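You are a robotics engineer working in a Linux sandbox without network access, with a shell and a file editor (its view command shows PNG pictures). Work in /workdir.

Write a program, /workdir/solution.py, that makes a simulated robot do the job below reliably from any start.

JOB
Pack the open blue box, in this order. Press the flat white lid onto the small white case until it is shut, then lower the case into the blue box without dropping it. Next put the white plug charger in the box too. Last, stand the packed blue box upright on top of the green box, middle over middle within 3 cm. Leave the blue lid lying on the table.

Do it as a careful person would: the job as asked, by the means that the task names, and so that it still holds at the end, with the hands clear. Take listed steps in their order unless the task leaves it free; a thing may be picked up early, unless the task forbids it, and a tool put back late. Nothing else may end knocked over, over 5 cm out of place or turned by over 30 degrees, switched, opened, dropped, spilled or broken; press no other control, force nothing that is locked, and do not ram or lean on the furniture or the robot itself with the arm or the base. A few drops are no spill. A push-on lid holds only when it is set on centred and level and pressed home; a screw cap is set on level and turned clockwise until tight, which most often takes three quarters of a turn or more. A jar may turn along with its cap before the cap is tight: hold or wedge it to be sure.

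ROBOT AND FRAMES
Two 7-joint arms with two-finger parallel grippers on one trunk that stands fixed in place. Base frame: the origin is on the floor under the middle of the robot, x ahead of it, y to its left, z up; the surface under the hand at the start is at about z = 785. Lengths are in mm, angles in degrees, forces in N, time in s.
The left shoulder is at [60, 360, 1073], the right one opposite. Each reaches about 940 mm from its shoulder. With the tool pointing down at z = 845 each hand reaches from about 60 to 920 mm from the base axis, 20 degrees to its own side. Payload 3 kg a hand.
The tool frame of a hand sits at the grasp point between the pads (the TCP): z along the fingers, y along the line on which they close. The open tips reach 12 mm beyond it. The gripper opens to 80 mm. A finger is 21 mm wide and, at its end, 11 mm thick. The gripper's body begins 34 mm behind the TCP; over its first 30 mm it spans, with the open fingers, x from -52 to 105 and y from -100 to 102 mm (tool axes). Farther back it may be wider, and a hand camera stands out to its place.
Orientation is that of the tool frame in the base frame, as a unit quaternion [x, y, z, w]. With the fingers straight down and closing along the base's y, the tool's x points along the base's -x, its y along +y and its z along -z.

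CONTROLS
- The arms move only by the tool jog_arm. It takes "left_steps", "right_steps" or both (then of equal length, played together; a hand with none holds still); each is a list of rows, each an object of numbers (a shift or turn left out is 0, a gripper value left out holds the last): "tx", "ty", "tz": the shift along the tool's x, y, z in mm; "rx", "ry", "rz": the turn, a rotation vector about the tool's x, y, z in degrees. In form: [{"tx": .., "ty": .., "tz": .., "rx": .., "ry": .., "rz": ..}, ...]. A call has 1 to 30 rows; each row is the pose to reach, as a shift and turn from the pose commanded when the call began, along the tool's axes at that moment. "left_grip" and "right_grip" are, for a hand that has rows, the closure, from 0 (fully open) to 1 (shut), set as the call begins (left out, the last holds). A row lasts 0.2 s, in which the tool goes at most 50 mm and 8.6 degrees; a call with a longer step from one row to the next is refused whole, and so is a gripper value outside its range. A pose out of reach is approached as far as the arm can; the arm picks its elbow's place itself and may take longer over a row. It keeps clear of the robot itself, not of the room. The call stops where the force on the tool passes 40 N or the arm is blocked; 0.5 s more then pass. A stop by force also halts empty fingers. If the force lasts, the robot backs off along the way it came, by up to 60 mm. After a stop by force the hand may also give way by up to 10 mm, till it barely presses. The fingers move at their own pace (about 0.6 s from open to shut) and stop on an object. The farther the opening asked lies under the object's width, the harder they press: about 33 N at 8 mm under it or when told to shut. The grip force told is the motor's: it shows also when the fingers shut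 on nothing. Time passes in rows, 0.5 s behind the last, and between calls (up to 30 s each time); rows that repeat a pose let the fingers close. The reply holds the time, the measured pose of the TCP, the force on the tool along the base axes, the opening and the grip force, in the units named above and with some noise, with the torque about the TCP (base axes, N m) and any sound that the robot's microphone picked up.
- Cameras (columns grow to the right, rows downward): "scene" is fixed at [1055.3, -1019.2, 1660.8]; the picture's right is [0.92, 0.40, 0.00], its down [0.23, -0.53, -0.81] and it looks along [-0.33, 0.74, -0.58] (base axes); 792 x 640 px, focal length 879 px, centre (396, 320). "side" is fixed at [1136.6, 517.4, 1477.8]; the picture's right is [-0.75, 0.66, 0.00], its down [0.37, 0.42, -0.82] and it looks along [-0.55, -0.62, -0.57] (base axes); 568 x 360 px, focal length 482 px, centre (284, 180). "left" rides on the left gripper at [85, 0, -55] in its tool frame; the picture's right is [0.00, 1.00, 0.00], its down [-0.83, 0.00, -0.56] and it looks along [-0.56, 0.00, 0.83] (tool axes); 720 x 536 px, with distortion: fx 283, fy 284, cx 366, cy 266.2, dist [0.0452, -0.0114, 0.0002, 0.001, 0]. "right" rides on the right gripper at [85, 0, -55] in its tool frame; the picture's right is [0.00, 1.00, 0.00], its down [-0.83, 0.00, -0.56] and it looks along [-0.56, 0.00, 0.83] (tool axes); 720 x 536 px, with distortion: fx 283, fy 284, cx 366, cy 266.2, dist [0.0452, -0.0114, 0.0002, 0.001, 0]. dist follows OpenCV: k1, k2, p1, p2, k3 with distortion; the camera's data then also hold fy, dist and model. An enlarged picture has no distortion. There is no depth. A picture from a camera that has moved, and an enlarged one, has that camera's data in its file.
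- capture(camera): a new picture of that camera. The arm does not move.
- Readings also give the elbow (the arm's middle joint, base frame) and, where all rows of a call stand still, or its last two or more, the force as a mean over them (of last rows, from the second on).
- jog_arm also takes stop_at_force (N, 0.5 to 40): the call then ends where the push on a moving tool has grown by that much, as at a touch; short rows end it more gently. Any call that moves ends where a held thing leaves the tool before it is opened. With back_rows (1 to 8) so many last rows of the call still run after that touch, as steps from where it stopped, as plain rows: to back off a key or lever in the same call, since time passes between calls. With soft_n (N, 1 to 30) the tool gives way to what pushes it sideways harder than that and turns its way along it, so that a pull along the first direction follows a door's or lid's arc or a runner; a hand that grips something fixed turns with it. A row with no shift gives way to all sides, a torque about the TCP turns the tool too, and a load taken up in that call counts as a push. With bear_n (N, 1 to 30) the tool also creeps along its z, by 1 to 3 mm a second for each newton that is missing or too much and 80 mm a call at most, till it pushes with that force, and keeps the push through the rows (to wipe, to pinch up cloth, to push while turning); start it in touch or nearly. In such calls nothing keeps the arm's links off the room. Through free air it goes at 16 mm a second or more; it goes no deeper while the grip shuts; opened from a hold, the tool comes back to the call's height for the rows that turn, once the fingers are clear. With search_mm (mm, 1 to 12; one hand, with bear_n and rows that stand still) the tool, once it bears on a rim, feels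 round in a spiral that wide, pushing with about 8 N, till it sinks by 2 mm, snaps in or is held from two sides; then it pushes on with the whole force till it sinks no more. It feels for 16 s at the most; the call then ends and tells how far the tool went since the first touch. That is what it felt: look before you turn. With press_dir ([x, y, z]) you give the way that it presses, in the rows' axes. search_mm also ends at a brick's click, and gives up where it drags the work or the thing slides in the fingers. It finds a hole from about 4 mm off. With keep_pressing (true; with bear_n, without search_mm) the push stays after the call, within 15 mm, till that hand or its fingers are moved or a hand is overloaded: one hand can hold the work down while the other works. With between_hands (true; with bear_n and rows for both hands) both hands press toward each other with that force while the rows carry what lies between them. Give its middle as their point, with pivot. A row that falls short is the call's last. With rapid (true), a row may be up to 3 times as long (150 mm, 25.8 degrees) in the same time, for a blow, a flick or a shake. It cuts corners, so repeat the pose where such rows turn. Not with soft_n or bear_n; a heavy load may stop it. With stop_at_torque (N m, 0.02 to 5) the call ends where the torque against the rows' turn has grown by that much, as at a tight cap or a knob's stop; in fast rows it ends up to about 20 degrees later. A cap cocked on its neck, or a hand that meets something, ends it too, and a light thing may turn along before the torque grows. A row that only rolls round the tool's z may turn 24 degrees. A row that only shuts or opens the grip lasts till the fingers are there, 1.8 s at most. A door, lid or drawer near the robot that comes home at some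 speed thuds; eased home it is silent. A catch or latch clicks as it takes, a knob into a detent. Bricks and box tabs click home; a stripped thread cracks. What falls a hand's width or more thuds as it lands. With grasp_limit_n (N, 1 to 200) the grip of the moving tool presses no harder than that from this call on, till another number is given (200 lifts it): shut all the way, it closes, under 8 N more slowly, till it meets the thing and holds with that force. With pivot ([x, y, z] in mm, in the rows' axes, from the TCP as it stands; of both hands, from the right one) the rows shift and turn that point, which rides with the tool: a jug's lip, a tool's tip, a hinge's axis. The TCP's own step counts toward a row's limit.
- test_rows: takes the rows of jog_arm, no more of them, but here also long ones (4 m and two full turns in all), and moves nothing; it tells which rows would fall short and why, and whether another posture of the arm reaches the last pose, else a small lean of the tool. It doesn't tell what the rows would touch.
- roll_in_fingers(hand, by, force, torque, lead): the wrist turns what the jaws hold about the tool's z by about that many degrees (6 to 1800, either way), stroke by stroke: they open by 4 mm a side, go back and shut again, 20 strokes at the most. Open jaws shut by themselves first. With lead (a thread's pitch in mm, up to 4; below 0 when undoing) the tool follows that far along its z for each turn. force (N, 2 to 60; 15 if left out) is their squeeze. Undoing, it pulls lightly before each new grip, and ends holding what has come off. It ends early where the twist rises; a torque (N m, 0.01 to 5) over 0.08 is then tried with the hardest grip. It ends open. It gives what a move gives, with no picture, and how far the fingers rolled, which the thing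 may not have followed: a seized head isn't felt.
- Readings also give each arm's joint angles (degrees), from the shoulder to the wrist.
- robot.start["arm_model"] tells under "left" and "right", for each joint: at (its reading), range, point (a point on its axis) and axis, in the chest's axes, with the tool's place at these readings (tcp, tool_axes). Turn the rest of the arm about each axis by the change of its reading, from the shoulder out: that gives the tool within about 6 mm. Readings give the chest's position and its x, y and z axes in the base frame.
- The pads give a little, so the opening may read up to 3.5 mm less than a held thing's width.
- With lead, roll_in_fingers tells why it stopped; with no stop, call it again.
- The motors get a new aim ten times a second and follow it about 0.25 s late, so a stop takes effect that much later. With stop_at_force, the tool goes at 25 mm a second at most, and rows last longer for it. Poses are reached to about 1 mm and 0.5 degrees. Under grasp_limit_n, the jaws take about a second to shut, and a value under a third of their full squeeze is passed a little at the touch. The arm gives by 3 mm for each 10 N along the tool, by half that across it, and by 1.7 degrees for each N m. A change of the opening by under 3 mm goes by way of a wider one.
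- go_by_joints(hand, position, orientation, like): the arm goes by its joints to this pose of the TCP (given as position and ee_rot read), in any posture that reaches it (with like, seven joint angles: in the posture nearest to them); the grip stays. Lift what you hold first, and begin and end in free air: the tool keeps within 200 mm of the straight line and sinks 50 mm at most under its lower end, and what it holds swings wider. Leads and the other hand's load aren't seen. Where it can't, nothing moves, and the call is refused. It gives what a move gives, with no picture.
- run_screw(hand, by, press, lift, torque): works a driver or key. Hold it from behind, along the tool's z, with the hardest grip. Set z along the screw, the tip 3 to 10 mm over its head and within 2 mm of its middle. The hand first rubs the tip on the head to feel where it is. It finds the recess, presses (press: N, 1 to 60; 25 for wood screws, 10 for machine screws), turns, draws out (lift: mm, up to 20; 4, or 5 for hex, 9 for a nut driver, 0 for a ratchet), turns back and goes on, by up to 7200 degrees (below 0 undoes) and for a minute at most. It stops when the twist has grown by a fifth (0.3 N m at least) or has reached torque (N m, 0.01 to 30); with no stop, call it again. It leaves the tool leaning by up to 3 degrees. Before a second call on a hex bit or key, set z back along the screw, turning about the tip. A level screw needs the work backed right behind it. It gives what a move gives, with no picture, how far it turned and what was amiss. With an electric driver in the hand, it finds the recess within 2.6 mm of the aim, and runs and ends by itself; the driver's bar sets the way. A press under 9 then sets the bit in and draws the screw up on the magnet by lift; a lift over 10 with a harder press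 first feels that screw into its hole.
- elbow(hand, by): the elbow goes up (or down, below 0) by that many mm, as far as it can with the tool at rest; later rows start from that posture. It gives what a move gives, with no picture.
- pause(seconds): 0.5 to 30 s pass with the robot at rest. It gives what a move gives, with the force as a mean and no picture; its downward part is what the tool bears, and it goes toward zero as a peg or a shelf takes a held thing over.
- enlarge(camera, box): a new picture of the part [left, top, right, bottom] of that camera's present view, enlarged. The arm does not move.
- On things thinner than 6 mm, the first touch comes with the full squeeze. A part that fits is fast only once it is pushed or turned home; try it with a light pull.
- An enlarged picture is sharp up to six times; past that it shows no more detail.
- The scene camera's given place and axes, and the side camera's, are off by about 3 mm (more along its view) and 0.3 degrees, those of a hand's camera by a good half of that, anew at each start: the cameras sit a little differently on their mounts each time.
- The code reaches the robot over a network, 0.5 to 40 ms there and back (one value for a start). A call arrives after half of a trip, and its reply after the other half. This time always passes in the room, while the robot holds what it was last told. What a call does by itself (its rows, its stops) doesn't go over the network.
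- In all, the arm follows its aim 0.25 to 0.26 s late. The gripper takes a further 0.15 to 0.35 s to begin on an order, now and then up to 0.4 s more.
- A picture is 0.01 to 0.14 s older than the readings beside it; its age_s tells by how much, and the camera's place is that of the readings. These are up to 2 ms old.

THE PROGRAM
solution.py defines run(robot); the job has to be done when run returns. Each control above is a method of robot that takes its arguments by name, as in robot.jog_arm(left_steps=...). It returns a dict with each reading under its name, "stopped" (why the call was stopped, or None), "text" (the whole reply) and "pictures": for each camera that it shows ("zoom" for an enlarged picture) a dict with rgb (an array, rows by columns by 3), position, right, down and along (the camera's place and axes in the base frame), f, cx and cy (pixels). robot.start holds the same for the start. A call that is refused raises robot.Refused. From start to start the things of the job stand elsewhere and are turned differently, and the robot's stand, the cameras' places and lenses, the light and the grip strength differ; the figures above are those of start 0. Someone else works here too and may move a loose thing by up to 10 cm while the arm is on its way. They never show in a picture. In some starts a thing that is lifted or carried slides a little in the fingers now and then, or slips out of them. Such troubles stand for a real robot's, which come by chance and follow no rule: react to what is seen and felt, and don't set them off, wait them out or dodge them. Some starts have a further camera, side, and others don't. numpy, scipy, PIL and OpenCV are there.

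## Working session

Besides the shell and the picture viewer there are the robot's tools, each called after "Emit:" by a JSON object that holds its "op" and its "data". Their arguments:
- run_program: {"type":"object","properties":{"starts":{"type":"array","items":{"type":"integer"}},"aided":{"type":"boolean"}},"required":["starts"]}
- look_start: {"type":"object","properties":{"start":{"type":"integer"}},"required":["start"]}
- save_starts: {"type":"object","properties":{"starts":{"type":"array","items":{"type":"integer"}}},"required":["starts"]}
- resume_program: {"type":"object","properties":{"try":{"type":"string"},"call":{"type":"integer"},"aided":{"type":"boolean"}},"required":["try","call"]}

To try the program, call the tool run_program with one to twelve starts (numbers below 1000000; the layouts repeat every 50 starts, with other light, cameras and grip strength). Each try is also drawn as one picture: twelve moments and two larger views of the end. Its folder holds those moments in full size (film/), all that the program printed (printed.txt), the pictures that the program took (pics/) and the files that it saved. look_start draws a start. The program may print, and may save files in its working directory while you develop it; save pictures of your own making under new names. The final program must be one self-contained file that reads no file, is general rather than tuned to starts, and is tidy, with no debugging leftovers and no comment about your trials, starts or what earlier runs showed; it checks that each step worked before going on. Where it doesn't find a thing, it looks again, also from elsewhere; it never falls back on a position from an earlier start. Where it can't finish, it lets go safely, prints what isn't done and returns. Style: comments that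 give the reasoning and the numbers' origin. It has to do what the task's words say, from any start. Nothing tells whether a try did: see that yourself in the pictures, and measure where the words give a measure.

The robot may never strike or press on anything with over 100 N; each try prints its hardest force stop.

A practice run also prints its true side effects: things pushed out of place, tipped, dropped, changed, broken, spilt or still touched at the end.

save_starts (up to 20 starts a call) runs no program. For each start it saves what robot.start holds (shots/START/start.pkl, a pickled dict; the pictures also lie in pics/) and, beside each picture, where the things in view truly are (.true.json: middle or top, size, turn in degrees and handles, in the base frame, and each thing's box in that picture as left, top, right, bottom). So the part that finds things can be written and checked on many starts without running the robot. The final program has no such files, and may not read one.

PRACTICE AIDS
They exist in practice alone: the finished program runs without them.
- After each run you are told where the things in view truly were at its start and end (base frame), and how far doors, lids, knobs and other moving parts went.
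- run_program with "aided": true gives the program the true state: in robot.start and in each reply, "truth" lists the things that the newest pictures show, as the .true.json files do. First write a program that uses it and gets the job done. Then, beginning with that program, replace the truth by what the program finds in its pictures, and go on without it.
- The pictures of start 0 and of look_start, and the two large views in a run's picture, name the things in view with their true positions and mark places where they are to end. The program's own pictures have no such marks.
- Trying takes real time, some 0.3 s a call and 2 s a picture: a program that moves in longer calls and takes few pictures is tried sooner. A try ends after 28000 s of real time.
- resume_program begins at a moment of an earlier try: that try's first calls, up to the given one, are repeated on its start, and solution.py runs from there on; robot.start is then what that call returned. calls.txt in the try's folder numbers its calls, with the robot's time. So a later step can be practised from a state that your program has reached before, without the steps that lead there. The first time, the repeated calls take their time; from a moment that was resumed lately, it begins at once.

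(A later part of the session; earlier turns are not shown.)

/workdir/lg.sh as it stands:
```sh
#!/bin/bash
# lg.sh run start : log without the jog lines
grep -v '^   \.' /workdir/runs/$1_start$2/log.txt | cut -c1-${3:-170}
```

```bash
cd /workdir; for s in 4 8 10 16; do echo == $s; ./lg.sh 014 $s 150; done; grep -h "stopped" runs/014_start2/log.txt | cut -c1-330 | head -3; grep -h SAY runs/014*/log.txt
```

```text
== 4
0 0s survey ['box', 'green box', 'case', 'lid', 'charger'] [] 
1 0s measure case scene (750.8 264.3 784.1 y-222.5 t0) 0.93 0.96 0.98 TRUE(743 255 785 y-44 t0)
2 0s measure lid scene (828.6 124.3 785.0 y89.9 t0) 1.00 0.99 1.00 
3 0s measure charger right (584.4 -13.3 783.9 y-193.4 t0) 0.77 0.94 1.00 TRUE(584 -13 785 y-13 t0)
3 0s move lid left (828.6 124.3 800.2 y-0.1 t10) 19.03 58 
8 24s measure lid left (820.0 114.5 785.9 y-269.8 t0) 1.00 0.98 1.00 TRUE(820 116 785 y90 t0)
11 29s closed lid left (820.3 114.8 800.4 y0.4 t10) 57.50 TRUE(820 115 785 y90 t0)
14 32s in hand lid left (762.8 274.7 883.8 y-222.7 t0) 0.55 [-1.5 -0.3  0.5] 0.19 TRUE(761 276 883 y137 t0)
15 32s measure case left (744.0 254.0 786.0 y-224.1 t0) 0.87 0.86 0.98 TRUE(743 255 785 y-44 t0)
17 37s seat lid left (743.7 254.9 866.8 y45.9 t10) [ 0.9 -0.4 -0.7]  TRUE(743 255 852 y136 t1)
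19 40s press lid left (743.4 255.3 865.7 y45.8 t10) [ 0.6  0.  -1.8] True TRUE(743 255 850 y136 t0)
21 43s move shut case left (744.0 254.0 859.0 y45.9 t0) 44.15 58 TRUE(743 255 785 y-44 t0)
24 47s measure shut case left (744.6 253.8 784.7 y-224.6 t0) 0.72 0.88 1.00 TRUE(743 255 785 y-44 t0)
27 52s closed shut case left (744.6 253.6 859.1 y45.7 t0) 57.40 TRUE(745 254 785 y-44 t0)
33 60s measure shut case left (662.1 118.9 784.0 y-239.8 t0) 0.83 0.97 1.00 TRUE(661 120 785 y-59 t0)
33 60s move shut case right (662.1 118.9 859.0 y-239.8 t0) 32.76 41 TRUE(661 120 785 y-59 t0)
38 72s measure shut case right (660.5 120.8 783.8 y-239.9 t0) 0.85 0.98 1.00 TRUE(661 120 785 y-59 t0)
41 77s closed shut case right (659.9 121.4 859.7 y-239.7 t0) 40.50 TRUE(661 120 785 y-59 t0)
44 81s in hand shut case right (605.2 -119.1 901.9 y-244.9 t0) 0.78 [ 0.2 -0.1 -1.5] 0.43 TRUE(605 -120 903 y-64 t0)
45 81s measure box right (618.5 -152.2 785.0 y-244.5 t0) 0.96 0.89 TRUE(619 -153 785 y116 t0)
47 89s lowered shut case right (602.8 -120.6 863.7 y-244.3 t0) [ 0.1 -0.8 -1.4] True TRUE(603 -122 789 y-64 t0)
49 91s move box right (670.8 -127.2 862.7 y-244.5 t0) 43.93 6.00 TRUE(619 -153 785 y116 t0)
53 96s measure box right (619.4 -151.2 785.0 y-244.5 t0) 0.94 0.87 TRUE(619 -153 785 y116 t0)
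56 102s closed box right (671.2 -126.1 862.5 y-244.7 t0) 5.60 TRUE(619 -153 785 y115 t0)
62 110s measure box right (619.8 -240.7 785.0 y-240.1 t0) 0.92 0.88 TRUE(621 -242 785 y120 t0)
62 110s move charger right (584.4 -13.3 803.0 y-193.4 t0) 33.36 36 TRUE(584 -13 785 y-13 t0)
66 117s measure charger right (581.9 -12.1 784.4 y-13.7 t0) 0.92 0.95 1.00 TRUE(584 -13 785 y-13 t0)
69 122s closed charger right (582.4 -12.0 802.5 y-193.6 t0) 35.50 TRUE(584 -13 785 y-13 t0)
72 126s in hand charger right (630.6 -259.1 915.9 y-60.2 t1) 0.82 [0.4 0.5 0.1] 1.09 TRUE(632 -260 916 y-60 t0)
73 126s measure box right (619.8 -240.7 785.0 y-240.1 t0) 0.89 0.73 TRUE(621 -242 785 y120 t0)
75 130s lowered charger right (630.6 -260.8 862.7 y-240.1 t0) [-0.2 -1.  -0.3] False TRUE(632 -262 845 y-60 t0)
77 133s move box right (569.5 -269.7 862.7 y-240.1 t0) 19.29 6.00 TRUE(621 -242 785 y120 t0)
82 138s measure box right (619.8 -240.7 785.0 y-240.8 t0) 0.92 0.82 TRUE(621 -242 785 y120 t0)
85 142s closed box right (569.1 -269.0 862.5 y-241.0 t0) 5.30 TRUE(621 -242 785 y119 t0)
88 150s lowered box right (428.1 131.5 941.8 y-198.9 t0) [-0.4 -0.2  0.3] TRUE(449 186 864 y161 t0)
92 158s END cpu 21 
== 8
0 0s survey ['box', 'green box', 'case', 'lid', 'charger'] [] 
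1 0s measure case right (885.4 191.2 784.6 y17.4 t0) 0.90 0.93 1.00 TRUE(884 187 785 y17 t0)
2 0s measure lid scene (825.7 242.1 783.8 y-270.0 t0) 0.91 0.99 0.99 
3 0s measure charger right (743.6 139.9 784.9 y-250.4 t0) 0.78 0.94 1.00 TRUE(743 136 785 y-70 t0)
3 0s move case left (885.4 191.2 852.4 y17.4 t20) 70.78 34 TRUE(884 187 785 y17 t0)
7 25s measure case left (886.2 189.7 784.0 y17.4 t0) 0.92 0.99 0.97 TRUE(884 187 785 y17 t0)
10 31s closed case left (886.6 189.0 852.6 y17.6 t20) 33.20 TRUE(884 188 785 y17 t0)
17 42s measure case left (579.8 82.2 783.5 y-0.2 t0) 0.91 0.98 0.86 TRUE(577 80 785 y0 t0)
17 42s move lid left (825.7 242.1 798.6 y-270.0 t0) 27.71 41 TRUE(820 236 785 y90 t0)
21 50s measure lid left (818.9 238.5 783.2 y-269.9 t0) 1.00 0.99 1.00 TRUE(820 236 785 y90 t0)
24 55s closed lid left (819.5 239.9 798.4 y-269.8 t0) 40.60 TRUE(819 236 785 y90 t0)
27 59s in hand lid left (595.0 83.6 880.0 y-0.2 t1) 0.84 [-0.5  1.7 -3.1] 0.63 TRUE(593 81 883 y0 t0)
28 59s measure case left (578.5 82.1 783.4 y-0.2 t0) 0.88 0.92 0.51 TRUE(577 80 785 y0 t0)
30 64s seat lid left (580.6 79.2 865.0 y0.0 t0) [ 0.  -0.5 -1.4]  TRUE(577 79 852 y0 t0)
32 67s press lid left (579.3 79.6 863.9 y0.0 t0) [-1.3 -0.1 -2.5] True TRUE(575 80 850 y0 t0)
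34 70s move shut case right (578.5 82.1 859.0 y-180.2 t0) 37.45 41 TRUE(575 80 785 y-1 t0)
39 80s measure shut case right (573.1 80.2 784.3 y-0.1 t0) 0.84 0.97 1.00 TRUE(575 80 785 y-1 t0)
42 85s closed shut case right (572.8 80.7 859.2 y-180.0 t0) 40.50 TRUE(575 81 785 y-1 t0)
45 89s in hand shut case right (594.0 -205.1 902.8 y-103.2 t0) 0.72 [-1.2 -0.4 -1. ] 0.08 TRUE(594 -208 904 y-104 t0)
46 89s measure box right (600.0 -168.3 785.0 y76.5 t0) 0.93 0.62 TRUE(600 -173 785 y256 t0)
48 97s lowered shut case right (591.8 -202.9 863.2 y76.4 t0) [-0.3  0.6 -1. ] True TRUE(591 -205 789 y-104 t0)
50 100s move charger left (743.6 139.9 803.0 y-70.4 t0) 32.88 36 TRUE(743 136 785 y-70 t0)
55 110s measure charger left (744.4 135.8 782.3 y-70.4 t0) 0.90 0.95 0.98 TRUE(743 136 785 y-70 t0)
58 115s closed charger left (744.0 135.4 801.9 y-70.5 t0) 35.00 TRUE(743 137 785 y-71 t0)
61 120s in hand charger left (609.9 -129.2 913.0 y-103.6 t1) 0.83 [ 0.8  0.2 -2.8] 1.02 TRUE(610 -127 916 y-104 t0)
62 120s measure box left (600.0 -174.9 785.0 y75.8 t0) 0.94 0.67 TRUE(600 -173 785 y256 t0)
64 124s lowered charger left (608.9 -135.2 863.5 y-104.2 t0) [-1.5 -1.   0.5] False TRUE(609 -133 847 y-104 t0)
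66 127s move box left (543.8 -160.6 862.7 y-104.3 t0) 24.74 6.00 TRUE(600 -173 785 y256 t0)
71 131s measure box left (596.2 -174.9 785.0 y76.5 t0) 0.85 0.78 TRUE(600 -173 785 y256 t0)
74 136s closed box left (540.6 -162.3 863.3 y-103.6 t0) 5.10 TRUE(598 -172 785 y256 t0)
77 145s lowered box left (471.8 322.2 942.3 y-24.6 t0) [-1.5 -1.   0.1] TRUE(493 377 864 y-25 t0)
80 149s END cpu 20 
== 10
0 0s survey ['box', 'green box', 'case', 'lid', 'charger'] [] 
1 0s measure case scene (621.2 252.1 784.4 y-101.9 t0) 0.99 0.99 0.99 TRUE(630 253 785 y-101 t0)
2 0s measure lid scene (813.4 151.1 785.9 y89.8 t0) 1.00 0.99 1.00 
3 0s measure charger side (696.3 107.9 784.4 y-182.7 t0) 0.72 0.88 1.00 TRUE(699 114 785 y177 t0)
3 0s move lid left (813.4 151.1 798.6 y-0.2 t0) 13.65 58 
8 24s measure lid left (819.2 154.0 785.2 y-269.7 t0) 1.00 1.00 1.00 TRUE(820 153 785 y90 t0)
11 30s closed lid left (819.5 154.1 797.4 y0.6 t0) 57.70 TRUE(820 154 785 y90 t0)
14 33s in hand lid left (636.5 249.1 882.1 y78.2 t1) 0.75 [ 0.5 -0.4 -0.5] 0.69 TRUE(637 248 883 y78 t0)
15 33s measure case left (629.7 253.8 784.8 y-100.2 t0) 0.98 0.97 0.82 TRUE(630 253 785 y-101 t0)
17 37s seat lid left (630.5 252.9 864.2 y-10.3 t1) [ 0.7 -0.4  0. ]  TRUE(631 253 851 y79 t1)
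19 40s press lid left (630.1 252.5 863.2 y-10.3 t1) [ 0.3 -0.8 -1. ] True TRUE(630 252 850 y79 t1)
21 43s move shut case left (629.7 253.8 859.0 y-10.2 t0) 20.24 58 TRUE(630 253 785 y-101 t0)
24 47s measure shut case left (629.7 253.4 783.6 y-100.5 t0) 0.83 0.98 1.00 TRUE(630 253 785 y-101 t0)
27 52s closed shut case left (630.2 253.9 858.9 y-10.3 t0) 57.50 TRUE(630 254 785 y-101 t0)
33 59s measure shut case left (499.8 202.2 783.2 y-119.9 t0) 0.83 0.98 1.00 TRUE(500 201 785 y-120 t0)
33 59s move shut case right (499.8 202.2 859.0 y60.1 t0) 42.97 41 TRUE(500 201 785 y-120 t0)
37 69s measure shut case right (500.4 201.4 782.0 y-120.1 t0) 0.85 0.98 1.00 TRUE(500 201 785 y-120 t0)
40 74s closed shut case right (498.2 201.6 858.3 y59.7 t0) 40.60 TRUE(499 202 785 y-120 t1)
44 82s in hand shut case right (828.5 -302.7 902.8 y-194.1 t1) 0.70 [ 0.4 -2.4 -3.2] 0.84 TRUE(828 -303 906 y166 t1)
45 82s measure box right (801.0 -294.5 785.0 y-193.5 t0) 0.93 0.88 TRUE(800 -295 785 y166 t0)
47 91s lowered shut case right (767.8 -287.4 862.5 y-13.8 t1) [ 1.1  0.1 -2.9] True TRUE(768 -288 789 y166 t0)
49 94s move charger right (696.3 107.9 804.2 y-2.7 t10) 54.63 36 TRUE(699 114 785 y177 t0)
54 102s measure charger right (700.2 114.5 782.3 y-183.2 t0) 0.90 0.95 1.00 TRUE(699 114 785 y177 t0)
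57 107s closed charger right (698.7 113.7 804.4 y-3.3 t10) 35.40 TRUE(698 114 785 y177 t0)
61 115s in hand charger right (847.9 -303.8 910.6 y-193.4 t11) 0.86 [-0.8 -1.9 -2.1] 0.64 TRUE(845 -304 909 y-14 t10)
62 115s measure box right (801.0 -294.5 785.0 y-193.5 t0) 0.90 0.66 TRUE(800 -295 785 y166 t0)
62 115s SAY SETBACK there is no way to put the charger in its place 
62 115s holding at setback 35.40 
66 115s survey [] [] 
66 115s END cpu 18 
== 16
0 0s survey ['box', 'green box', 'case', 'lid', 'charger'] [] 
1 0s measure case scene (771.1 -137.3 783.0 y-26.3 t0) 0.92 0.97 0.98 TRUE(772 -134 785 y-26 t0)
2 0s measure lid scene (819.1 179.8 784.3 y-269.5 t0) 1.00 0.99 0.99 TRUE(820 187 785 y90 t0)
3 0s measure charger scene (855.9 -69.2 785.1 y3.1 t0) 0.68 0.91 1.00 TRUE(857 -64 785 y-177 t0)
3 0s move case right (771.1 -137.3 850.0 y-26.3 t0) 22.11 34 TRUE(772 -134 785 y-26 t0)
9 26s measure case right (772.4 -132.7 786.1 y-26.0 t0) 0.96 0.96 0.83 TRUE(772 -134 785 y-26 t0)
12 31s closed case right (772.2 -130.9 849.6 y-25.9 t0) 33.50 TRUE(773 -132 785 y-26 t0)
18 38s measure case right (659.5 -77.7 785.7 y-0.6 t0) 0.93 0.88 0.82 TRUE(659 -79 785 y-1 t0)
18 38s move lid left (819.1 179.8 798.6 y-269.5 t0) 35.74 41 TRUE(820 187 785 y90 t0)
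24 50s measure lid left (820.4 190.0 785.9 y90.0 t0) 1.00 0.99 1.00 TRUE(820 187 785 y90 t0)
27 55s closed lid left (821.1 189.4 799.5 y90.0 t0) 40.40 TRUE(821 187 785 y90 t0)
30 60s in hand lid left (674.3 -76.1 882.6 y-0.6 t1) 0.82 [-0.5 -0.5 -0.3] 1.40 TRUE(672 -77 883 y-1 t0)
31 60s measure case left (660.6 -78.3 785.6 y-0.5 t0) 0.89 0.86 0.54 TRUE(659 -79 785 y-1 t0)
33 63s seat lid left (660.9 -79.1 870.4 y-0.5 t2) [ 0.1 -0.5  3.6]  TRUE(659 -79 855 y-1 t2)
36 64s in hand lid left (675.3 -78.9 882.8 y-0.5 t0) 0.82 [ 0.1 -0.3 -0.3] 0.08 TRUE(673 -79 883 y-1 t2)
37 64s measure case left (660.6 -78.2 785.6 y-0.5 t0) 0.91 0.88 0.50 TRUE(659 -79 785 y-1 t0)
39 68s seat lid left (660.5 -78.6 866.2 y-0.5 t1) [-0.3 -0.4 -0.9]  TRUE(658 -78 851 y0 t1)
41 72s press lid left (660.5 -77.7 865.1 y-0.5 t1) [-0.3  0.5 -2. ] True TRUE(658 -78 850 y0 t1)
43 74s move shut case right (660.6 -78.2 859.0 y-0.5 t0) 33.68 41 TRUE(657 -78 785 y0 t0)
49 87s measure shut case right (657.7 -76.6 784.8 y-0.3 t0) 0.85 0.97 1.00 TRUE(657 -78 785 y0 t0)
52 92s closed shut case right (657.7 -75.3 858.2 y-0.3 t0) 40.70 TRUE(657 -75 785 y0 t0)
55 96s in hand shut case right (584.5 -358.8 903.7 y-48.9 t1) 0.64 [-0.1  1.4 -0.7] 0.35 TRUE(584 -358 904 y-49 t1)
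56 96s measure box right (559.7 -327.3 785.0 y-48.0 t0) 0.98 0.85 TRUE(561 -330 785 y-48 t0)
58 104s lowered shut case right (583.0 -352.6 862.3 y-48.1 t0) [ 0.3  0.6 -0.6] True TRUE(583 -352 789 y-48 t0)
60 107s move charger right (855.9 -69.2 805.4 y3.1 t20) 76.38 36 TRUE(857 -64 785 y-177 t0)
65 115s measure charger right (858.6 -62.0 785.2 y-176.9 t0) 0.90 0.91 1.00 TRUE(857 -64 785 y-177 t0)
68 120s closed charger right (857.8 -63.5 806.1 y3.4 t20) 35.00 TRUE(857 -64 785 y-177 t0)
71 126s in hand charger right (532.9 -299.4 914.8 y-48.0 t22) 0.80 [-0.8 -0.8  1. ] 1.37 TRUE(535 -303 906 y132 t20)
72 126s measure box right (561.6 -331.1 785.0 y-48.0 t0) 0.95 0.70 TRUE(561 -330 785 y-48 t0)
74 130s lowered charger right (541.6 -308.3 863.1 y-48.2 t0) [ 1.4 -0.9  0.1] False TRUE(540 -306 836 y131 t20)
76 132s move box right (518.5 -370.0 862.7 y-48.0 t0) 16.70 6.00 TRUE(561 -329 785 y-48 t0)
80 136s measure box right (561.6 -330.2 785.0 y-47.2 t0) 0.92 0.81 TRUE(561 -329 785 y-48 t0)
83 141s closed box right (519.8 -369.5 862.4 y-47.3 t0) 4.90 TRUE(561 -328 785 y-47 t0)
86 150s lowered box right (283.7 55.9 941.6 y8.3 t0) [0.4 0.4 0.1] TRUE(273 113 864 y8 t0)
90 156s END cpu 17 
   .18 l [681.8  26.1 868.1] o57.3 F[-0.4 -0.8  2.1] n13  stopped in row 10 (left hand): F; cmd on the row's line, as far along as the tool got {'case': ([682.0, 25.0, 821.0], -120.0, 0), ' lid': ([682.0, 26.0, 857.0], 61.0, 2)}
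   .36 r [ 760.9 -391.   863.9] o40.6 F[ 0.2 -0.3  0.4] n20  stopped in row 20 (right hand): F; cmd on the row's line, as far along as the tool got {'case': ([761.0, -391.0, 825.0], 179.0, 0), 'blue': ([795.0, -392.0, 833.0], 88.0, 0), ' lid': ([761.0, -391.0, 859.0], -2.0, 0)}
   .52 r [ 844.6 -389.8  900.1] o35.4 F[0.3 0.7 0.1] n5  stopped in row 3 (right hand): F; cmd on the row's line, as far along as the tool got {'blue': ([795.0, -392.0, 833.0], 88.0, 0), 'rger': ([836.0, -390.0, 894.0], 180.0, 0), ' lid': ([761.0, -391.0, 859.0], -2.0, 0)}
62 115s SAY SETBACK there is no way to put the charger in its place 
```

```bash
cd /workdir; ./lg.sh 014 2 150 | tail -12; grep -h "in hand\|lowered\|seat" runs/014_start{6,13,19}/log.txt | cut -c1-150; ls runs/014_start2/pics | tr '\n' ' '
```

```text
36 74s lowered shut case right (760.9 -391.0 863.9 y-1.6 t0) [ 0.4 -0.1 -3.1] True TRUE(761 -391 789 y179 t0)
38 76s move charger right (679.9 -84.8 803.0 y73.0 t0) 38.50 36 TRUE(678 -87 785 y-107 t0)
43 85s measure charger right (677.1 -86.7 783.0 y-106.7 t0) 0.90 0.96 1.00 TRUE(678 -87 785 y-107 t0)
46 90s closed charger right (676.9 -87.3 803.3 y73.4 t0) 35.40 TRUE(677 -87 785 y-107 t0)
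49 95s in hand charger right (840.9 -389.4 913.6 y-181.2 t1) 0.91 [-2.3 -1.1 -2.4] 1.21 TRUE(838 -390 916 y179 t0)
50 95s measure box right (802.8 -390.1 785.0 y0.0 t0) 0.89 0.68 TRUE(795 -392 785 y178 t0)
52 98s lowered charger right (844.6 -389.8 900.1 y-0.2 t0) [-0.2  0.3 37.1] True TRUE(845 -390 882 y180 t0)
54 101s move box right (802.8 -448.1 862.7 y0.0 t0) 17.52 6.00 TRUE(795 -392 785 y178 t0)
58 105s measure box right (797.1 -392.9 785.0 y0.0 t0) 0.91 0.74 TRUE(795 -392 785 y178 t0)
61 110s closed box right (796.8 -452.2 863.3 y0.2 t0) 5.30 TRUE(793 -394 785 y180 t0)
64 118s lowered box right (425.1 -241.9 942.5 y5.0 t0) [ 1.6 -0.1  0.1] TRUE(417 -184 864 y185 t0)
68 123s END cpu 14 
29 57s in hand lid left (677.8 -88.3 883.7 y89.6 t0) 0.98 [-3.4 -1.7  0.8] 0.07 TRUE(677 -85 883 y90 t0)
32 60s seat lid left (662.9 -80.0 866.5 y-0.6 t10) [-0.9  0.4  0.2]  TRUE(663 -80 852 y90 t0)
47 87s in hand shut case right (498.1 -314.4 901.5 y-169.7 t1) 0.68 [-2.1  1.7 -0.4] 0.56 TRUE(500 -312 902 y-169 t1)
50 94s lowered shut case right (496.4 -315.6 862.7 y10.4 t1) [ 0.4 -0.  -0.5] True TRUE(501 -315 789 y-169 t0)
63 117s in hand charger right (557.1 -308.7 914.3 y10.3 t20) 0.93 [ 0.9 -1.7 -0.4] 0.21 TRUE(563 -306 900 y10 t20)
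66 121s lowered charger right (565.0 -304.6 861.9 y10.4 t0) [-0.2  0.8 -1.1] False TRUE(565 -305 828 y10 t20)
78 141s lowered box right (497.8 53.4 941.0 y-263.0 t0) [-0.7 -0.2  0.4] TRUE(440 49 864 y-83 t0)
14 31s in hand lid left (699.8 -107.1 886.1 y-263.7 t0) 0.97 [0.1 0.4 1.9] 0.29 TRUE(700 -107 884 y96 t0)
17 35s seat lid left (682.2 -107.2 867.2 y6.4 t10) [-0.4  0.8  0.3]  TRUE(683 -107 852 y96 t0)
46 85s in hand shut case right (525.2 -206.7 899.5 y57.9 t2) 0.74 [ 0.9 -1.6 -3.3] 1.50 TRUE(523 -207 902 y58 t2)
49 94s lowered shut case right (523.0 -204.6 863.5 y58.2 t1) [-0.  -0.7 -3.5] True TRUE(523 -205 789 y58 t0)
62 113s in hand charger right (567.4 -138.9 912.5 y-121.2 t0) 0.89 [ 0.5  1.3 -1.3] 0.57 TRUE(565 -139 915 y-121 t0)
65 117s lowered charger right (565.5 -140.8 864.5 y58.6 t0) [1.3 0.3 1.5] False TRUE(565 -141 848 y-121 t0)
78 141s lowered box left (407.8 235.9 941.0 y-98.3 t0) [ 0.6 -0.1  0.6] TRUE(466 231 864 y82 t0)
14 32s in hand lid left (723.5 97.4 883.6 y29.5 t1) 1.00 [ 0.8  0.5 -0.1] 0.33 TRUE(725 95 883 y-150 t1)
17 36s seat lid left (714.4 111.2 869.4 y-60.8 t0) [-0.2 -1.   3.9]  TRUE(715 110 856 y-151 t0)
20 37s in hand lid left (721.1 100.9 883.3 y29.3 t0) 1.00 [-0.3  0.3 -0. ] 0.08 TRUE(722 98 883 y-151 t1)
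23 41s seat lid left (715.7 110.2 865.3 y-60.7 t1) [ 0.5 -0.9 -0.8]  TRUE(716 109 852 y-151 t1)
36 62s in hand shut case left (546.4 234.7 903.3 y-245.4 t0) 0.73 [-0.1  0.2 -1.8] 0.34 TRUE(547 233 905 y-65 t0)
39 70s lowered shut case left (547.1 240.1 862.5 y-64.2 t0) [-0.4  0.4 -1.6] True TRUE(548 237 789 y-64 t0)
52 92s in hand charger left (573.5 188.4 914.2 y-64.9 t1) 0.95 [-1.   0.1 -0.6] 0.58 TRUE(575 186 914 y-65 t0)
55 96s lowered charger left (571.8 188.3 864.4 y-64.4 t0) [-0.7 -1.2  1.4] False TRUE(572 187 847 y-64 t0)
68 122s lowered box right (696.6 -221.6 941.6 y87.7 t0) [0.5 0.4 0.2] TRUE(755 -227 864 y88 t0)
000_left.json 000_left.png 000_right.json 000_right.png 000_scene.json 000_scene.png 000_side.json 000_side.png 001_zoom.json 001_zoom.png 003_zoom.json 003_zoom.png 004_zoom.json 004_zoom.png 012_zoom.json 012_zoom.png 020_zoom.json 020_zoom.png 021_zoom.json 021_zoom.png 035_zoom.json 035_zoom.png 043_zoom.json 043_zoom.png 044_zoom.json 044_zoom.png 056_zoom.json 056_zoom.png 064_zoom.json 064_zoom.png 065_zoom.json 065_zoom.png 074_zoom.json 074_zoom.png 
```

```bash
cd /workdir; cat mm.py; cd runs/014_start2/pics; python3 /workdir/mm.py /tmp/a.png 3 520 020_zoom.png 021_zoom.png 043_zoom.png 044_zoom.png 056_zoom.png 064_zoom.png 065_zoom.png 074_zoom.png 035_zoom.png
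```

```text
"""mm.py out cols w files..."""
import sys,cv2,numpy as np,os
out,cols,w=sys.argv[1],int(sys.argv[2]),int(sys.argv[3]); fs=sys.argv[4:]
h=w*3//4; rows=(len(fs)+cols-1)//cols
M=np.zeros((rows*h,cols*w,3),np.uint8)
for i,f in enumerate(fs):
    im=cv2.imread(f); s=min(w/im.shape[1],h/im.shape[0]); t=cv2.resize(im,None,fx=s,fy=s,interpolation=cv2.INTER_AREA)[:h,:w].copy()
    cv2.putText(t,os.path.basename(f)[:-4],(3,16),0,0.55,(0,255,255),2)
    M[i//cols*h:i//cols*h+t.shape[0],i%cols*w:i%cols*w+t.shape[1]]=t
cv2.imwrite(out,M)
```

View /tmp/a.png

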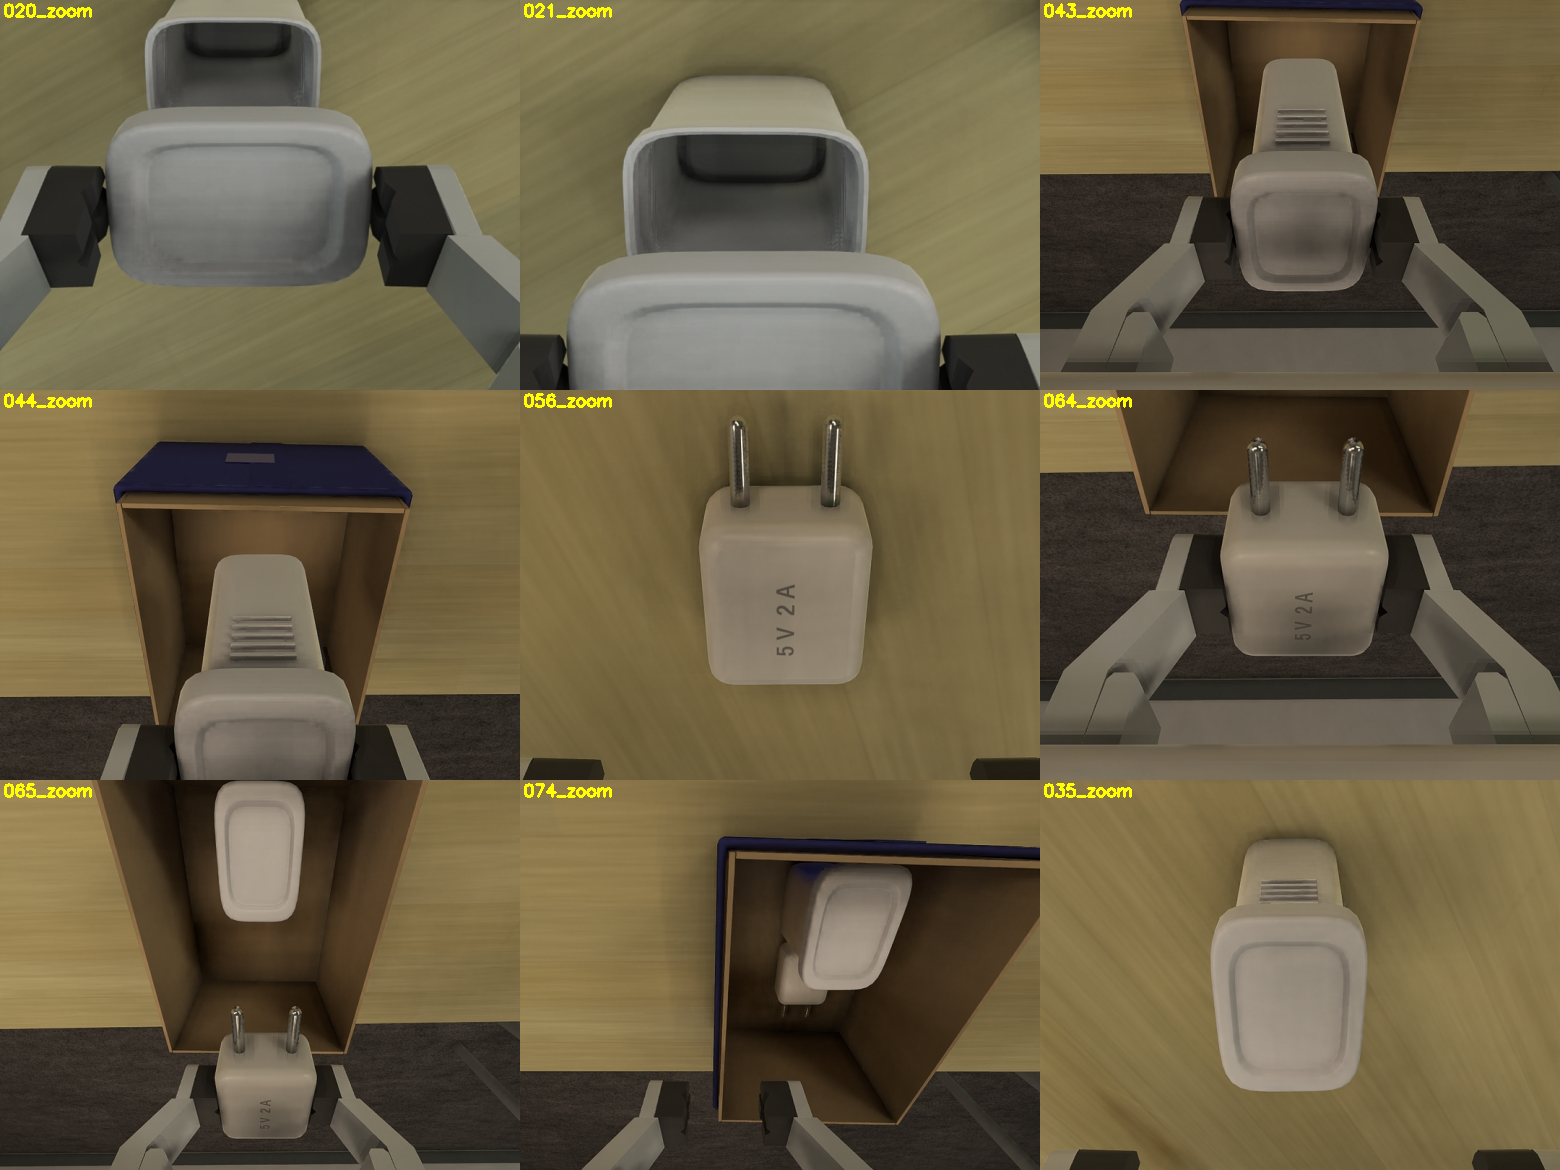

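Emit:
{"op": "run_program", "data": {"starts": [15,17,18,20,21,22,23,24,25,26,27,28], "aided": true}}

```text
start 15: the program ran to its end; ended at 143 s after 91 calls; force stops 0; side effects: none; picture: runs/015_start15/film.png
truly, at the start (base frame, mm): small case middle [818.0, -71.0, 820.0], turned 22.0 degrees; box middle [593.0, -245.0, 833.0], turned -116.0 degrees; plug charger middle [841.0, -314.0, 797.0], turned -6.0 degrees; box middle [315.0, -162.0, 824.0], turned 29.0 degrees; curled paper middle [580.0, -489.0, 803.0]; box lid middle [320.0, -516.0, 798.0], turned 90.0 degrees
truly, at the end (base frame, mm): small case middle [343.0, -150.0, 903.0], turned 29.0 degrees; box middle [314.0, -165.0, 912.0], turned -61.0 degrees; plug charger middle [287.0, -180.0, 880.0], turned 29.0 degrees; box middle [315.0, -162.0, 824.0], turned 28.0 degrees; box lid middle [320.0, -516.0, 798.0], turned 90.0 degrees; curled paper middle [580.0, -489.0, 803.0]; small case lid middle [343.0, -150.0, 938.0], turned 30.0 degrees; turntable switch middle [545.0, -765.0, 835.0], turned to -9.0 degrees (shut -9.0, open 9.0)
truly, parts that move: right table drawer slides from 0 (shut) to 340 (open) mm: 0 at the start, 0 to 0 on the way, 0 at the end; stop button slides from 0 (shut) to 6 (open) mm: 0 at the start, 0 to 0 on the way, 0 at the end; turntable switch turns from -9 (shut) to 9 (open) degrees: -9 at the start, -9 to -9 on the way, -9 at the end; turntable platter turns from 0 (shut) to 360 (open) degrees: -0 at the start, -0 to -0 on the way, -0 at the end; middle table drawer slides from 0 (shut) to 340 (open) mm: 0 at the start, 0 to 0 on the way, 0 at the end

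start 17: the program ran to its end; ended at 117 s after 66 calls; force stops 0; side effects: none; picture: runs/015_start17/film.png
truly, at the start (base frame, mm): small case middle [592.0, 17.0, 820.0], turned 69.0 degrees; box middle [650.0, -307.0, 833.0], turned -132.0 degrees; plug charger middle [877.0, -228.0, 797.0], turned -130.0 degrees; box middle [388.0, 119.0, 824.0], turned 131.0 degrees; curled paper middle [580.0, -489.0, 803.0]; stop button middle [794.0, 358.0, 884.0], slid to 0.0 (shut 0.0, open 6.0); box lid middle [320.0, -519.0, 798.0], turned 90.0 degrees
truly, at the end (base frame, mm): small case middle [412.0, 137.0, 903.0], turned 41.0 degrees; box middle [392.0, 120.0, 912.0], turned -49.0 degrees; plug charger middle [377.0, 71.0, 900.0], turned -32.0 degrees; box middle [388.0, 119.0, 824.0], turned 131.0 degrees; box lid middle [320.0, -519.0, 798.0], turned 90.0 degrees; curled paper middle [580.0, -489.0, 803.0]; small case lid middle [412.0, 137.0, 938.0], turned 40.0 degrees; turntable switch middle [546.0, -765.0, 835.0], turned to -9.0 degrees (shut -9.0, open 9.0); turntable platter middle [410.0, -830.0, 837.0], turned to -0.0 degrees (shut 0.0, open 360.0)
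truly, parts that move: stop button slides from 0 (shut) to 6 (open) mm: 0 at the start, 0 to 0 on the way, 0 at the end; turntable switch turns from -9 (shut) to 9 (open) degrees: -9 at the start, -9 to -9 on the way, -9 at the end; right table drawer slides from 0 (shut) to 340 (open) mm: 0 at the start, 0 to 0 on the way, 0 at the end; middle table drawer slides from 0 (shut) to 340 (open) mm: 0 at the start, 0 to 0 on the way, 0 at the end; turntable platter turns from 0 (shut) to 360 (open) degrees: -0 at the start, -0 to -0 on the way, -0 at the end

start 18: the program ran to its end; ended at 83 s after 48 calls; force stops 0; side effects: charger is still touched; picture: runs/015_start18/film.png
truly, at the start (base frame, mm): small case middle [795.0, 227.0, 820.0], turned -180.0 degrees; box middle [573.0, -169.0, 833.0], turned 37.0 degrees; plug charger middle [823.0, -174.0, 797.0], turned -119.0 degrees; box middle [495.0, 329.0, 824.0], turned 82.0 degrees; box lid middle [320.0, -393.0, 798.0], turned 90.0 degrees; stop button middle [794.0, 408.0, 884.0], slid to 0.0 (shut 0.0, open 6.0); curled paper middle [580.0, -439.0, 803.0]; stop button box middle [827.0, 422.0, 827.0], turned 24.0 degrees
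truly, at the end (base frame, mm): small case middle [553.0, -143.0, 824.0], turned 127.0 degrees; box middle [573.0, -169.0, 833.0], turned 37.0 degrees; plug charger middle [823.0, -174.0, 797.0], turned -119.0 degrees; box middle [495.0, 329.0, 824.0], turned 82.0 degrees; small case lid middle [553.0, -143.0, 859.0], turned -53.0 degrees; middle table drawer middle [724.0, -475.0, 656.0], slid to 0.0 (shut 0.0, open 340.0); curled paper middle [580.0, -439.0, 803.0]; right table drawer middle [724.0, 162.0, 656.0], slid to 0.0 (shut 0.0, open 340.0)
truly, parts that move: stop button slides from 0 (shut) to 6 (open) mm: 0 at the start, 0 to 0 on the way, 0 at the end; turntable switch turns from -9 (shut) to 9 (open) degrees: -9 at the start, -9 to -9 on the way, -9 at the end; turntable platter turns from 0 (shut) to 360 (open) degrees: -0 at the start, -0 to -0 on the way, -0 at the end; right table drawer slides from 0 (shut) to 340 (open) mm: 0 at the start, 0 to 0 on the way, 0 at the end; middle table drawer slides from 0 (shut) to 340 (open) mm: 0 at the start, 0 to 0 on the way, 0 at the end
SETBACK there is no way to put the charger in its place

start 20: the program ran to its end; ended at 144 s after 82 calls; force stops 0; side effects: none; picture: runs/015_start20/film.png
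truly, at the start (base frame, mm): small case middle [802.0, -280.0, 820.0], turned -26.0 degrees; box middle [659.0, -324.0, 833.0], turned -94.0 degrees; plug charger middle [873.0, -167.0, 797.0], turned 21.0 degrees; box middle [393.0, -150.0, 824.0], turned 56.0 degrees; curled paper middle [580.0, -489.0, 803.0]; box lid middle [320.0, -509.0, 798.0], turned 90.0 degrees
truly, at the end (base frame, mm): small case middle [413.0, -119.0, 903.0], turned 56.0 degrees; box middle [393.0, -148.0, 912.0], turned -34.0 degrees; plug charger middle [371.0, -179.0, 880.0], turned 55.0 degrees; box middle [393.0, -150.0, 824.0], turned 56.0 degrees; box lid middle [320.0, -509.0, 798.0], turned 90.0 degrees; curled paper middle [580.0, -489.0, 803.0]; small case lid middle [413.0, -119.0, 938.0], turned 56.0 degrees; turntable switch middle [545.0, -765.0, 835.0], turned to -9.0 degrees (shut -9.0, open 9.0)
truly, parts that move: middle table drawer slides from 0 (shut) to 340 (open) mm: 0 at the start, 0 to 0 on the way, 0 at the end; right table drawer slides from 0 (shut) to 340 (open) mm: 0 at the start, 0 to 0 on the way, 0 at the end; stop button slides from 0 (shut) to 6 (open) mm: 0 at the start, 0 to 0 on the way, 0 at the end; turntable switch turns from -9 (shut) to 9 (open) degrees: -9 at the start, -9 to -9 on the way, -9 at the end

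start 21: the program ran to its end; ended at 120 s after 73 calls; force stops 0; side effects: none; picture: runs/015_start21/film.png
truly, at the start (base frame, mm): small case middle [697.0, -55.0, 820.0], turned 176.0 degrees; box middle [600.0, -189.0, 833.0], turned -120.0 degrees; plug charger middle [861.0, -159.0, 797.0], turned 29.0 degrees; box middle [314.0, -66.0, 824.0], turned -173.0 degrees; stop button middle [794.0, 308.0, 884.0], slid to 0.0 (shut 0.0, open 6.0); curled paper middle [580.0, -539.0, 803.0]; box lid middle [280.0, -400.0, 798.0], turned 90.0 degrees
truly, at the end (base frame, mm): small case middle [348.0, -56.0, 903.0], turned -173.0 degrees; box middle [313.0, -58.0, 912.0], turned -83.0 degrees; plug charger middle [281.0, -62.0, 880.0], turned 6.0 degrees; box middle [314.0, -66.0, 824.0], turned -173.0 degrees; box lid middle [280.0, -400.0, 798.0], turned 90.0 degrees; curled paper middle [580.0, -539.0, 803.0]
truly, parts that move: stop button slides from 0 (shut) to 6 (open) mm: 0 at the start, 0 to 0 on the way, 0 at the end; right table drawer slides from 0 (shut) to 340 (open) mm: 0 at the start, 0 to 0 on the way, 0 at the end; middle table drawer slides from 0 (shut) to 340 (open) mm: 0 at the start, 0 to 0 on the way, 0 at the end

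start 22: the program ran to its end; ended at 137 s after 79 calls; force stops 0; side effects: none; picture: runs/015_start22/film.png
truly, at the start (base frame, mm): small case middle [774.0, 181.0, 820.0], turned -67.0 degrees; box middle [467.0, -219.0, 833.0], turned 131.0 degrees; plug charger middle [803.0, -223.0, 797.0], turned 154.0 degrees; box middle [387.0, 29.0, 824.0], turned 116.0 degrees; curled paper middle [580.0, -489.0, 803.0]; box lid middle [320.0, -485.0, 798.0], turned 90.0 degrees; stop button middle [794.0, 358.0, 884.0], slid to 0.0 (shut 0.0, open 6.0)
truly, at the end (base frame, mm): small case middle [402.0, -4.0, 903.0], turned -63.0 degrees; box middle [386.0, 26.0, 912.0], turned -153.0 degrees; plug charger middle [371.0, 53.0, 880.0], turned -62.0 degrees; box middle [387.0, 29.0, 824.0], turned 116.0 degrees; box lid middle [320.0, -485.0, 798.0], turned 90.0 degrees; curled paper middle [580.0, -489.0, 803.0]; turntable switch middle [545.0, -765.0, 835.0], turned to -9.0 degrees (shut -9.0, open 9.0)
truly, parts that move: stop button slides from 0 (shut) to 6 (open) mm: 0 at the start, 0 to 0 on the way, 0 at the end; turntable switch turns from -9 (shut) to 9 (open) degrees: -9 at the start, -9 to -9 on the way, -9 at the end; right table drawer slides from 0 (shut) to 340 (open) mm: 0 at the start, 0 to 0 on the way, 0 at the end; middle table drawer slides from 0 (shut) to 340 (open) mm: 0 at the start, 0 to 0 on the way, 0 at the end

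start 23: the program ran to its end; ended at 38 s after 25 calls; force stops 0; side effects: white case/cap is still touched; picture: runs/015_start23/film.png
truly, at the start (base frame, mm): small case middle [667.0, 302.0, 820.0], turned -133.0 degrees; box middle [640.0, -108.0, 833.0], turned -60.0 degrees; plug charger middle [813.0, 119.0, 797.0], turned -58.0 degrees; box middle [500.0, 301.0, 824.0], turned 179.0 degrees; stop button middle [794.0, 408.0, 884.0], slid to 0.0 (shut 0.0, open 6.0); stop button box middle [827.0, 423.0, 827.0], turned 24.0 degrees; curled paper middle [580.0, -439.0, 803.0]; box lid middle [320.0, -258.0, 798.0], turned 90.0 degrees; small case lid middle [820.0, 292.0, 790.0], turned 90.0 degrees
truly, at the end (base frame, mm): small case middle [665.0, 301.0, 821.0], turned -133.0 degrees; box middle [640.0, -108.0, 833.0], turned -60.0 degrees; plug charger middle [813.0, 119.0, 797.0], turned -58.0 degrees; box middle [500.0, 301.0, 824.0], turned 179.0 degrees; small case lid middle [676.0, 314.0, 885.0], turned 47.0 degrees; stop button middle [794.0, 408.0, 884.0], slid to 0.0 (shut 0.0, open 6.0); stop button box middle [827.0, 423.0, 827.0], turned 24.0 degrees; right table drawer middle [724.0, 162.0, 656.0], slid to 0.0 (shut 0.0, open 340.0); curled paper middle [580.0, -439.0, 803.0]; box lid middle [320.0, -258.0, 798.0], turned 90.0 degrees; turntable switch middle [546.0, -715.0, 835.0], turned to -9.0 degrees (shut -9.0, open 9.0); turntable platter middle [410.0, -780.0, 837.0], turned to -0.0 degrees (shut 0.0, open 360.0); scan turntable middle [435.0, -780.0, 809.0], turned 90.0 degrees
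truly, parts that move: stop button slides from 0 (shut) to 6 (open) mm: 0 at the start, 0 to 0 on the way, 0 at the end; right table drawer slides from 0 (shut) to 340 (open) mm: 0 at the start, 0 to 0 on the way, 0 at the end; turntable switch turns from -9 (shut) to 9 (open) degrees: -9 at the start, -9 to -9 on the way, -9 at the end; turntable platter turns from 0 (shut) to 360 (open) degrees: -0 at the start, -0 to -0 on the way, -0 at the end
SETBACK the case is not where it was

start 24: the program ran to its end; ended at 119 s after 67 calls; force stops 0; side effects: none; picture: runs/015_start24/film.png
truly, at the start (base frame, mm): small case middle [703.0, 104.0, 820.0], turned 0.0 degrees; box middle [793.0, -333.0, 833.0], turned 31.0 degrees; plug charger middle [764.0, -77.0, 797.0], turned -164.0 degrees; box middle [581.0, -121.0, 824.0], turned -157.0 degrees; stop button middle [794.0, 408.0, 884.0], slid to 0.0 (shut 0.0, open 6.0); curled paper middle [580.0, -439.0, 803.0]; small case lid middle [820.0, 136.0, 790.0], turned 90.0 degrees; stop button box middle [827.0, 423.0, 827.0], turned 24.0 degrees
truly, at the end (base frame, mm): small case middle [593.0, -154.0, 903.0], turned -67.0 degrees; box middle [579.0, -121.0, 912.0], turned 23.0 degrees; plug charger middle [568.0, -90.0, 880.0], turned 113.0 degrees; box middle [581.0, -121.0, 824.0], turned -157.0 degrees; box lid middle [320.0, -414.0, 798.0], turned 90.0 degrees; curled paper middle [580.0, -439.0, 803.0]; turntable switch middle [546.0, -715.0, 835.0], turned to -9.0 degrees (shut -9.0, open 9.0); turntable platter middle [410.0, -780.0, 837.0], turned to -0.0 degrees (shut 0.0, open 360.0); small case lid middle [593.0, -154.0, 938.0], turned 113.0 degrees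; scan turntable middle [435.0, -780.0, 809.0], turned 90.0 degrees
truly, parts that move: stop button slides from 0 (shut) to 6 (open) mm: 0 at the start, 0 to 0 on the way, 0 at the end; turntable switch turns from -9 (shut) to 9 (open) degrees: -9 at the start, -9 to -9 on the way, -9 at the end; turntable platter turns from 0 (shut) to 360 (open) degrees: -0 at the start, -0 to -0 on the way, -0 at the end; right table drawer slides from 0 (shut) to 340 (open) mm: 0 at the start, 0 to 0 on the way, 0 at the end; middle table drawer slides from 0 (shut) to 340 (open) mm: 0 at the start, 0 to 0 on the way, 0 at the end

start 25: the program ran to its end; ended at 134 s after 79 calls; force stops 0; side effects: none; picture: runs/015_start25/film.png
truly, at the start (base frame, mm): small case middle [400.0, -167.0, 820.0], turned -36.0 degrees; box middle [632.0, 154.0, 833.0], turned 172.0 degrees; plug charger middle [594.0, -193.0, 797.0], turned -160.0 degrees; box middle [779.0, -467.0, 824.0], turned -62.0 degrees; stop button middle [506.0, -458.0, 884.0], slid to 0.0 (shut 0.0, open 6.0); small case lid middle [442.0, -300.0, 790.0], turned -90.0 degrees; stop button box middle [473.0, -472.0, 827.0], turned -156.0 degrees; curled paper middle [720.0, 389.0, 803.0]; box lid middle [942.0, 250.0, 798.0], turned -90.0 degrees
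truly, at the end (base frame, mm): small case middle [746.0, -487.0, 903.0], turned -152.0 degrees; box middle [775.0, -469.0, 912.0], turned 118.0 degrees; plug charger middle [796.0, -457.0, 880.0], turned -153.0 degrees; box middle [779.0, -467.0, 824.0], turned -63.0 degrees; stop button middle [506.0, -458.0, 884.0], slid to 0.0 (shut 0.0, open 6.0); stop button box middle [473.0, -472.0, 827.0], turned -156.0 degrees; small case lid middle [746.0, -487.0, 938.0], turned -152.0 degrees
truly, parts that move: stop button slides from 0 (shut) to 6 (open) mm: 0 at the start, 0 to 0 on the way, 0 at the end; right table drawer slides from 0 (shut) to 340 (open) mm: 0 at the start, 0 to 0 on the way, 0 at the end; middle table drawer slides from 0 (shut) to 340 (open) mm: 0 at the start, 0 to 0 on the way, 0 at the end
SETBACK the charger is not where it was

start 26: the program ran to its end; ended at 120 s after 68 calls; force stops 0; side effects: none; picture: runs/015_start26/film.png
truly, at the start (base frame, mm): small case middle [666.0, 242.0, 820.0], turned 120.0 degrees; box middle [398.0, -228.0, 833.0], turned 114.0 degrees; plug charger middle [727.0, -136.0, 797.0], turned 65.0 degrees; box middle [296.0, 126.0, 824.0], turned -123.0 degrees; stop button middle [794.0, 408.0, 884.0], slid to 0.0 (shut 0.0, open 6.0); box lid middle [320.0, -413.0, 798.0], turned 90.0 degrees; curled paper middle [580.0, -439.0, 803.0]
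truly, at the end (base frame, mm): small case middle [315.0, 146.0, 903.0], turned 55.0 degrees; box middle [295.0, 119.0, 912.0], turned 146.0 degrees; plug charger middle [275.0, 91.0, 880.0], turned 56.0 degrees; box middle [296.0, 126.0, 824.0], turned -123.0 degrees; box lid middle [320.0, -413.0, 798.0], turned 90.0 degrees; curled paper middle [580.0, -439.0, 803.0]; small case lid middle [315.0, 146.0, 938.0], turned 55.0 degrees; turntable switch middle [546.0, -715.0, 835.0], turned to -9.0 degrees (shut -9.0, open 9.0); turntable platter middle [410.0, -780.0, 837.0], turned to -0.0 degrees (shut 0.0, open 360.0); scan turntable middle [435.0, -780.0, 809.0], turned 90.0 degrees
truly, parts that move: stop button slides from 0 (shut) to 6 (open) mm: 0 at the start, 0 to 0 on the way, 0 at the end; turntable switch turns from -9 (shut) to 9 (open) degrees: -9 at the start, -9 to -9 on the way, -9 at the end; turntable platter turns from 0 (shut) to 360 (open) degrees: -0 at the start, -0 to -0 on the way, -0 at the end; right table drawer slides from 0 (shut) to 340 (open) mm: 0 at the start, 0 to 0 on the way, 0 at the end; middle table drawer slides from 0 (shut) to 340 (open) mm: 0 at the start, 0 to 0 on the way, 0 at the end

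start 27: the program ran to its end; ended at 128 s after 79 calls; force stops 0; side effects: none; picture: runs/015_start27/film.png
truly, at the start (base frame, mm): small case middle [747.0, -123.0, 820.0], turned 22.0 degrees; box middle [740.0, -340.0, 833.0], turned -153.0 degrees; plug charger middle [695.0, -19.0, 797.0], turned -74.0 degrees; box middle [568.0, 148.0, 824.0], turned -137.0 degrees; stop button middle [794.0, 308.0, 884.0], slid to 0.0 (shut 0.0, open 6.0); stop button box middle [827.0, 323.0, 827.0], turned 24.0 degrees; box lid middle [360.0, -400.0, 798.0], turned 90.0 degrees; small case lid middle [860.0, 150.0, 790.0], turned 90.0 degrees
truly, at the end (base frame, mm): small case middle [589.0, 121.0, 903.0], turned -49.0 degrees; box middle [568.0, 145.0, 912.0], turned -138.0 degrees; plug charger middle [544.0, 169.0, 880.0], turned -46.0 degrees; box middle [568.0, 148.0, 824.0], turned -137.0 degrees; box lid middle [360.0, -400.0, 798.0], turned 90.0 degrees; curled paper middle [580.0, -539.0, 803.0]
truly, parts that move: stop button slides from 0 (shut) to 6 (open) mm: 0 at the start, 0 to 0 on the way, 0 at the end; right table drawer slides from 0 (shut) to 340 (open) mm: 0 at the start, 0 to 0 on the way, 0 at the end; middle table drawer slides from 0 (shut) to 340 (open) mm: 0 at the start, 0 to 0 on the way, 0 at the end

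start 28: the program ran to its end; ended at 85 s after 47 calls; force stops 0; side effects: white case/cap is still touched; picture: runs/015_start28/film.png
truly, at the start (base frame, mm): small case middle [810.0, -144.0, 820.0], turned 52.0 degrees; box middle [746.0, -320.0, 833.0], turned 166.0 degrees; plug charger middle [739.0, -10.0, 797.0], turned 16.0 degrees; box middle [339.0, -17.0, 824.0], turned -57.0 degrees; box lid middle [320.0, -393.0, 798.0], turned 90.0 degrees; stop button middle [794.0, 358.0, 884.0], slid to 0.0 (shut 0.0, open 6.0); curled paper middle [580.0, -489.0, 803.0]; small case lid middle [820.0, 157.0, 790.0], turned 90.0 degrees
truly, at the end (base frame, mm): small case middle [580.0, -120.0, 821.0], turned 60.0 degrees; box middle [746.0, -320.0, 833.0], turned 166.0 degrees; plug charger middle [739.0, -10.0, 797.0], turned 16.0 degrees; box middle [339.0, -17.0, 824.0], turned -57.0 degrees; small case lid middle [581.0, -120.0, 855.0], turned 60.0 degrees; right table drawer middle [724.0, 112.0, 656.0], slid to 0.0 (shut 0.0, open 340.0); curled paper middle [580.0, -489.0, 803.0]; box lid middle [320.0, -393.0, 798.0], turned 90.0 degrees
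truly, parts that move: stop button slides from 0 (shut) to 6 (open) mm: 0 at the start, 0 to 0 on the way, 0 at the end; right table drawer slides from 0 (shut) to 340 (open) mm: 0 at the start, 0 to 0 on the way, 0 at the end; middle table drawer slides from 0 (shut) to 340 (open) mm: 0 at the start, 0 to 0 on the way, 0 at the end; turntable switch turns from -9 (shut) to 9 (open) degrees: -9 at the start, -9 to -9 on the way, -9 at the end
SETBACK there is no way to put the shut case in its place
```

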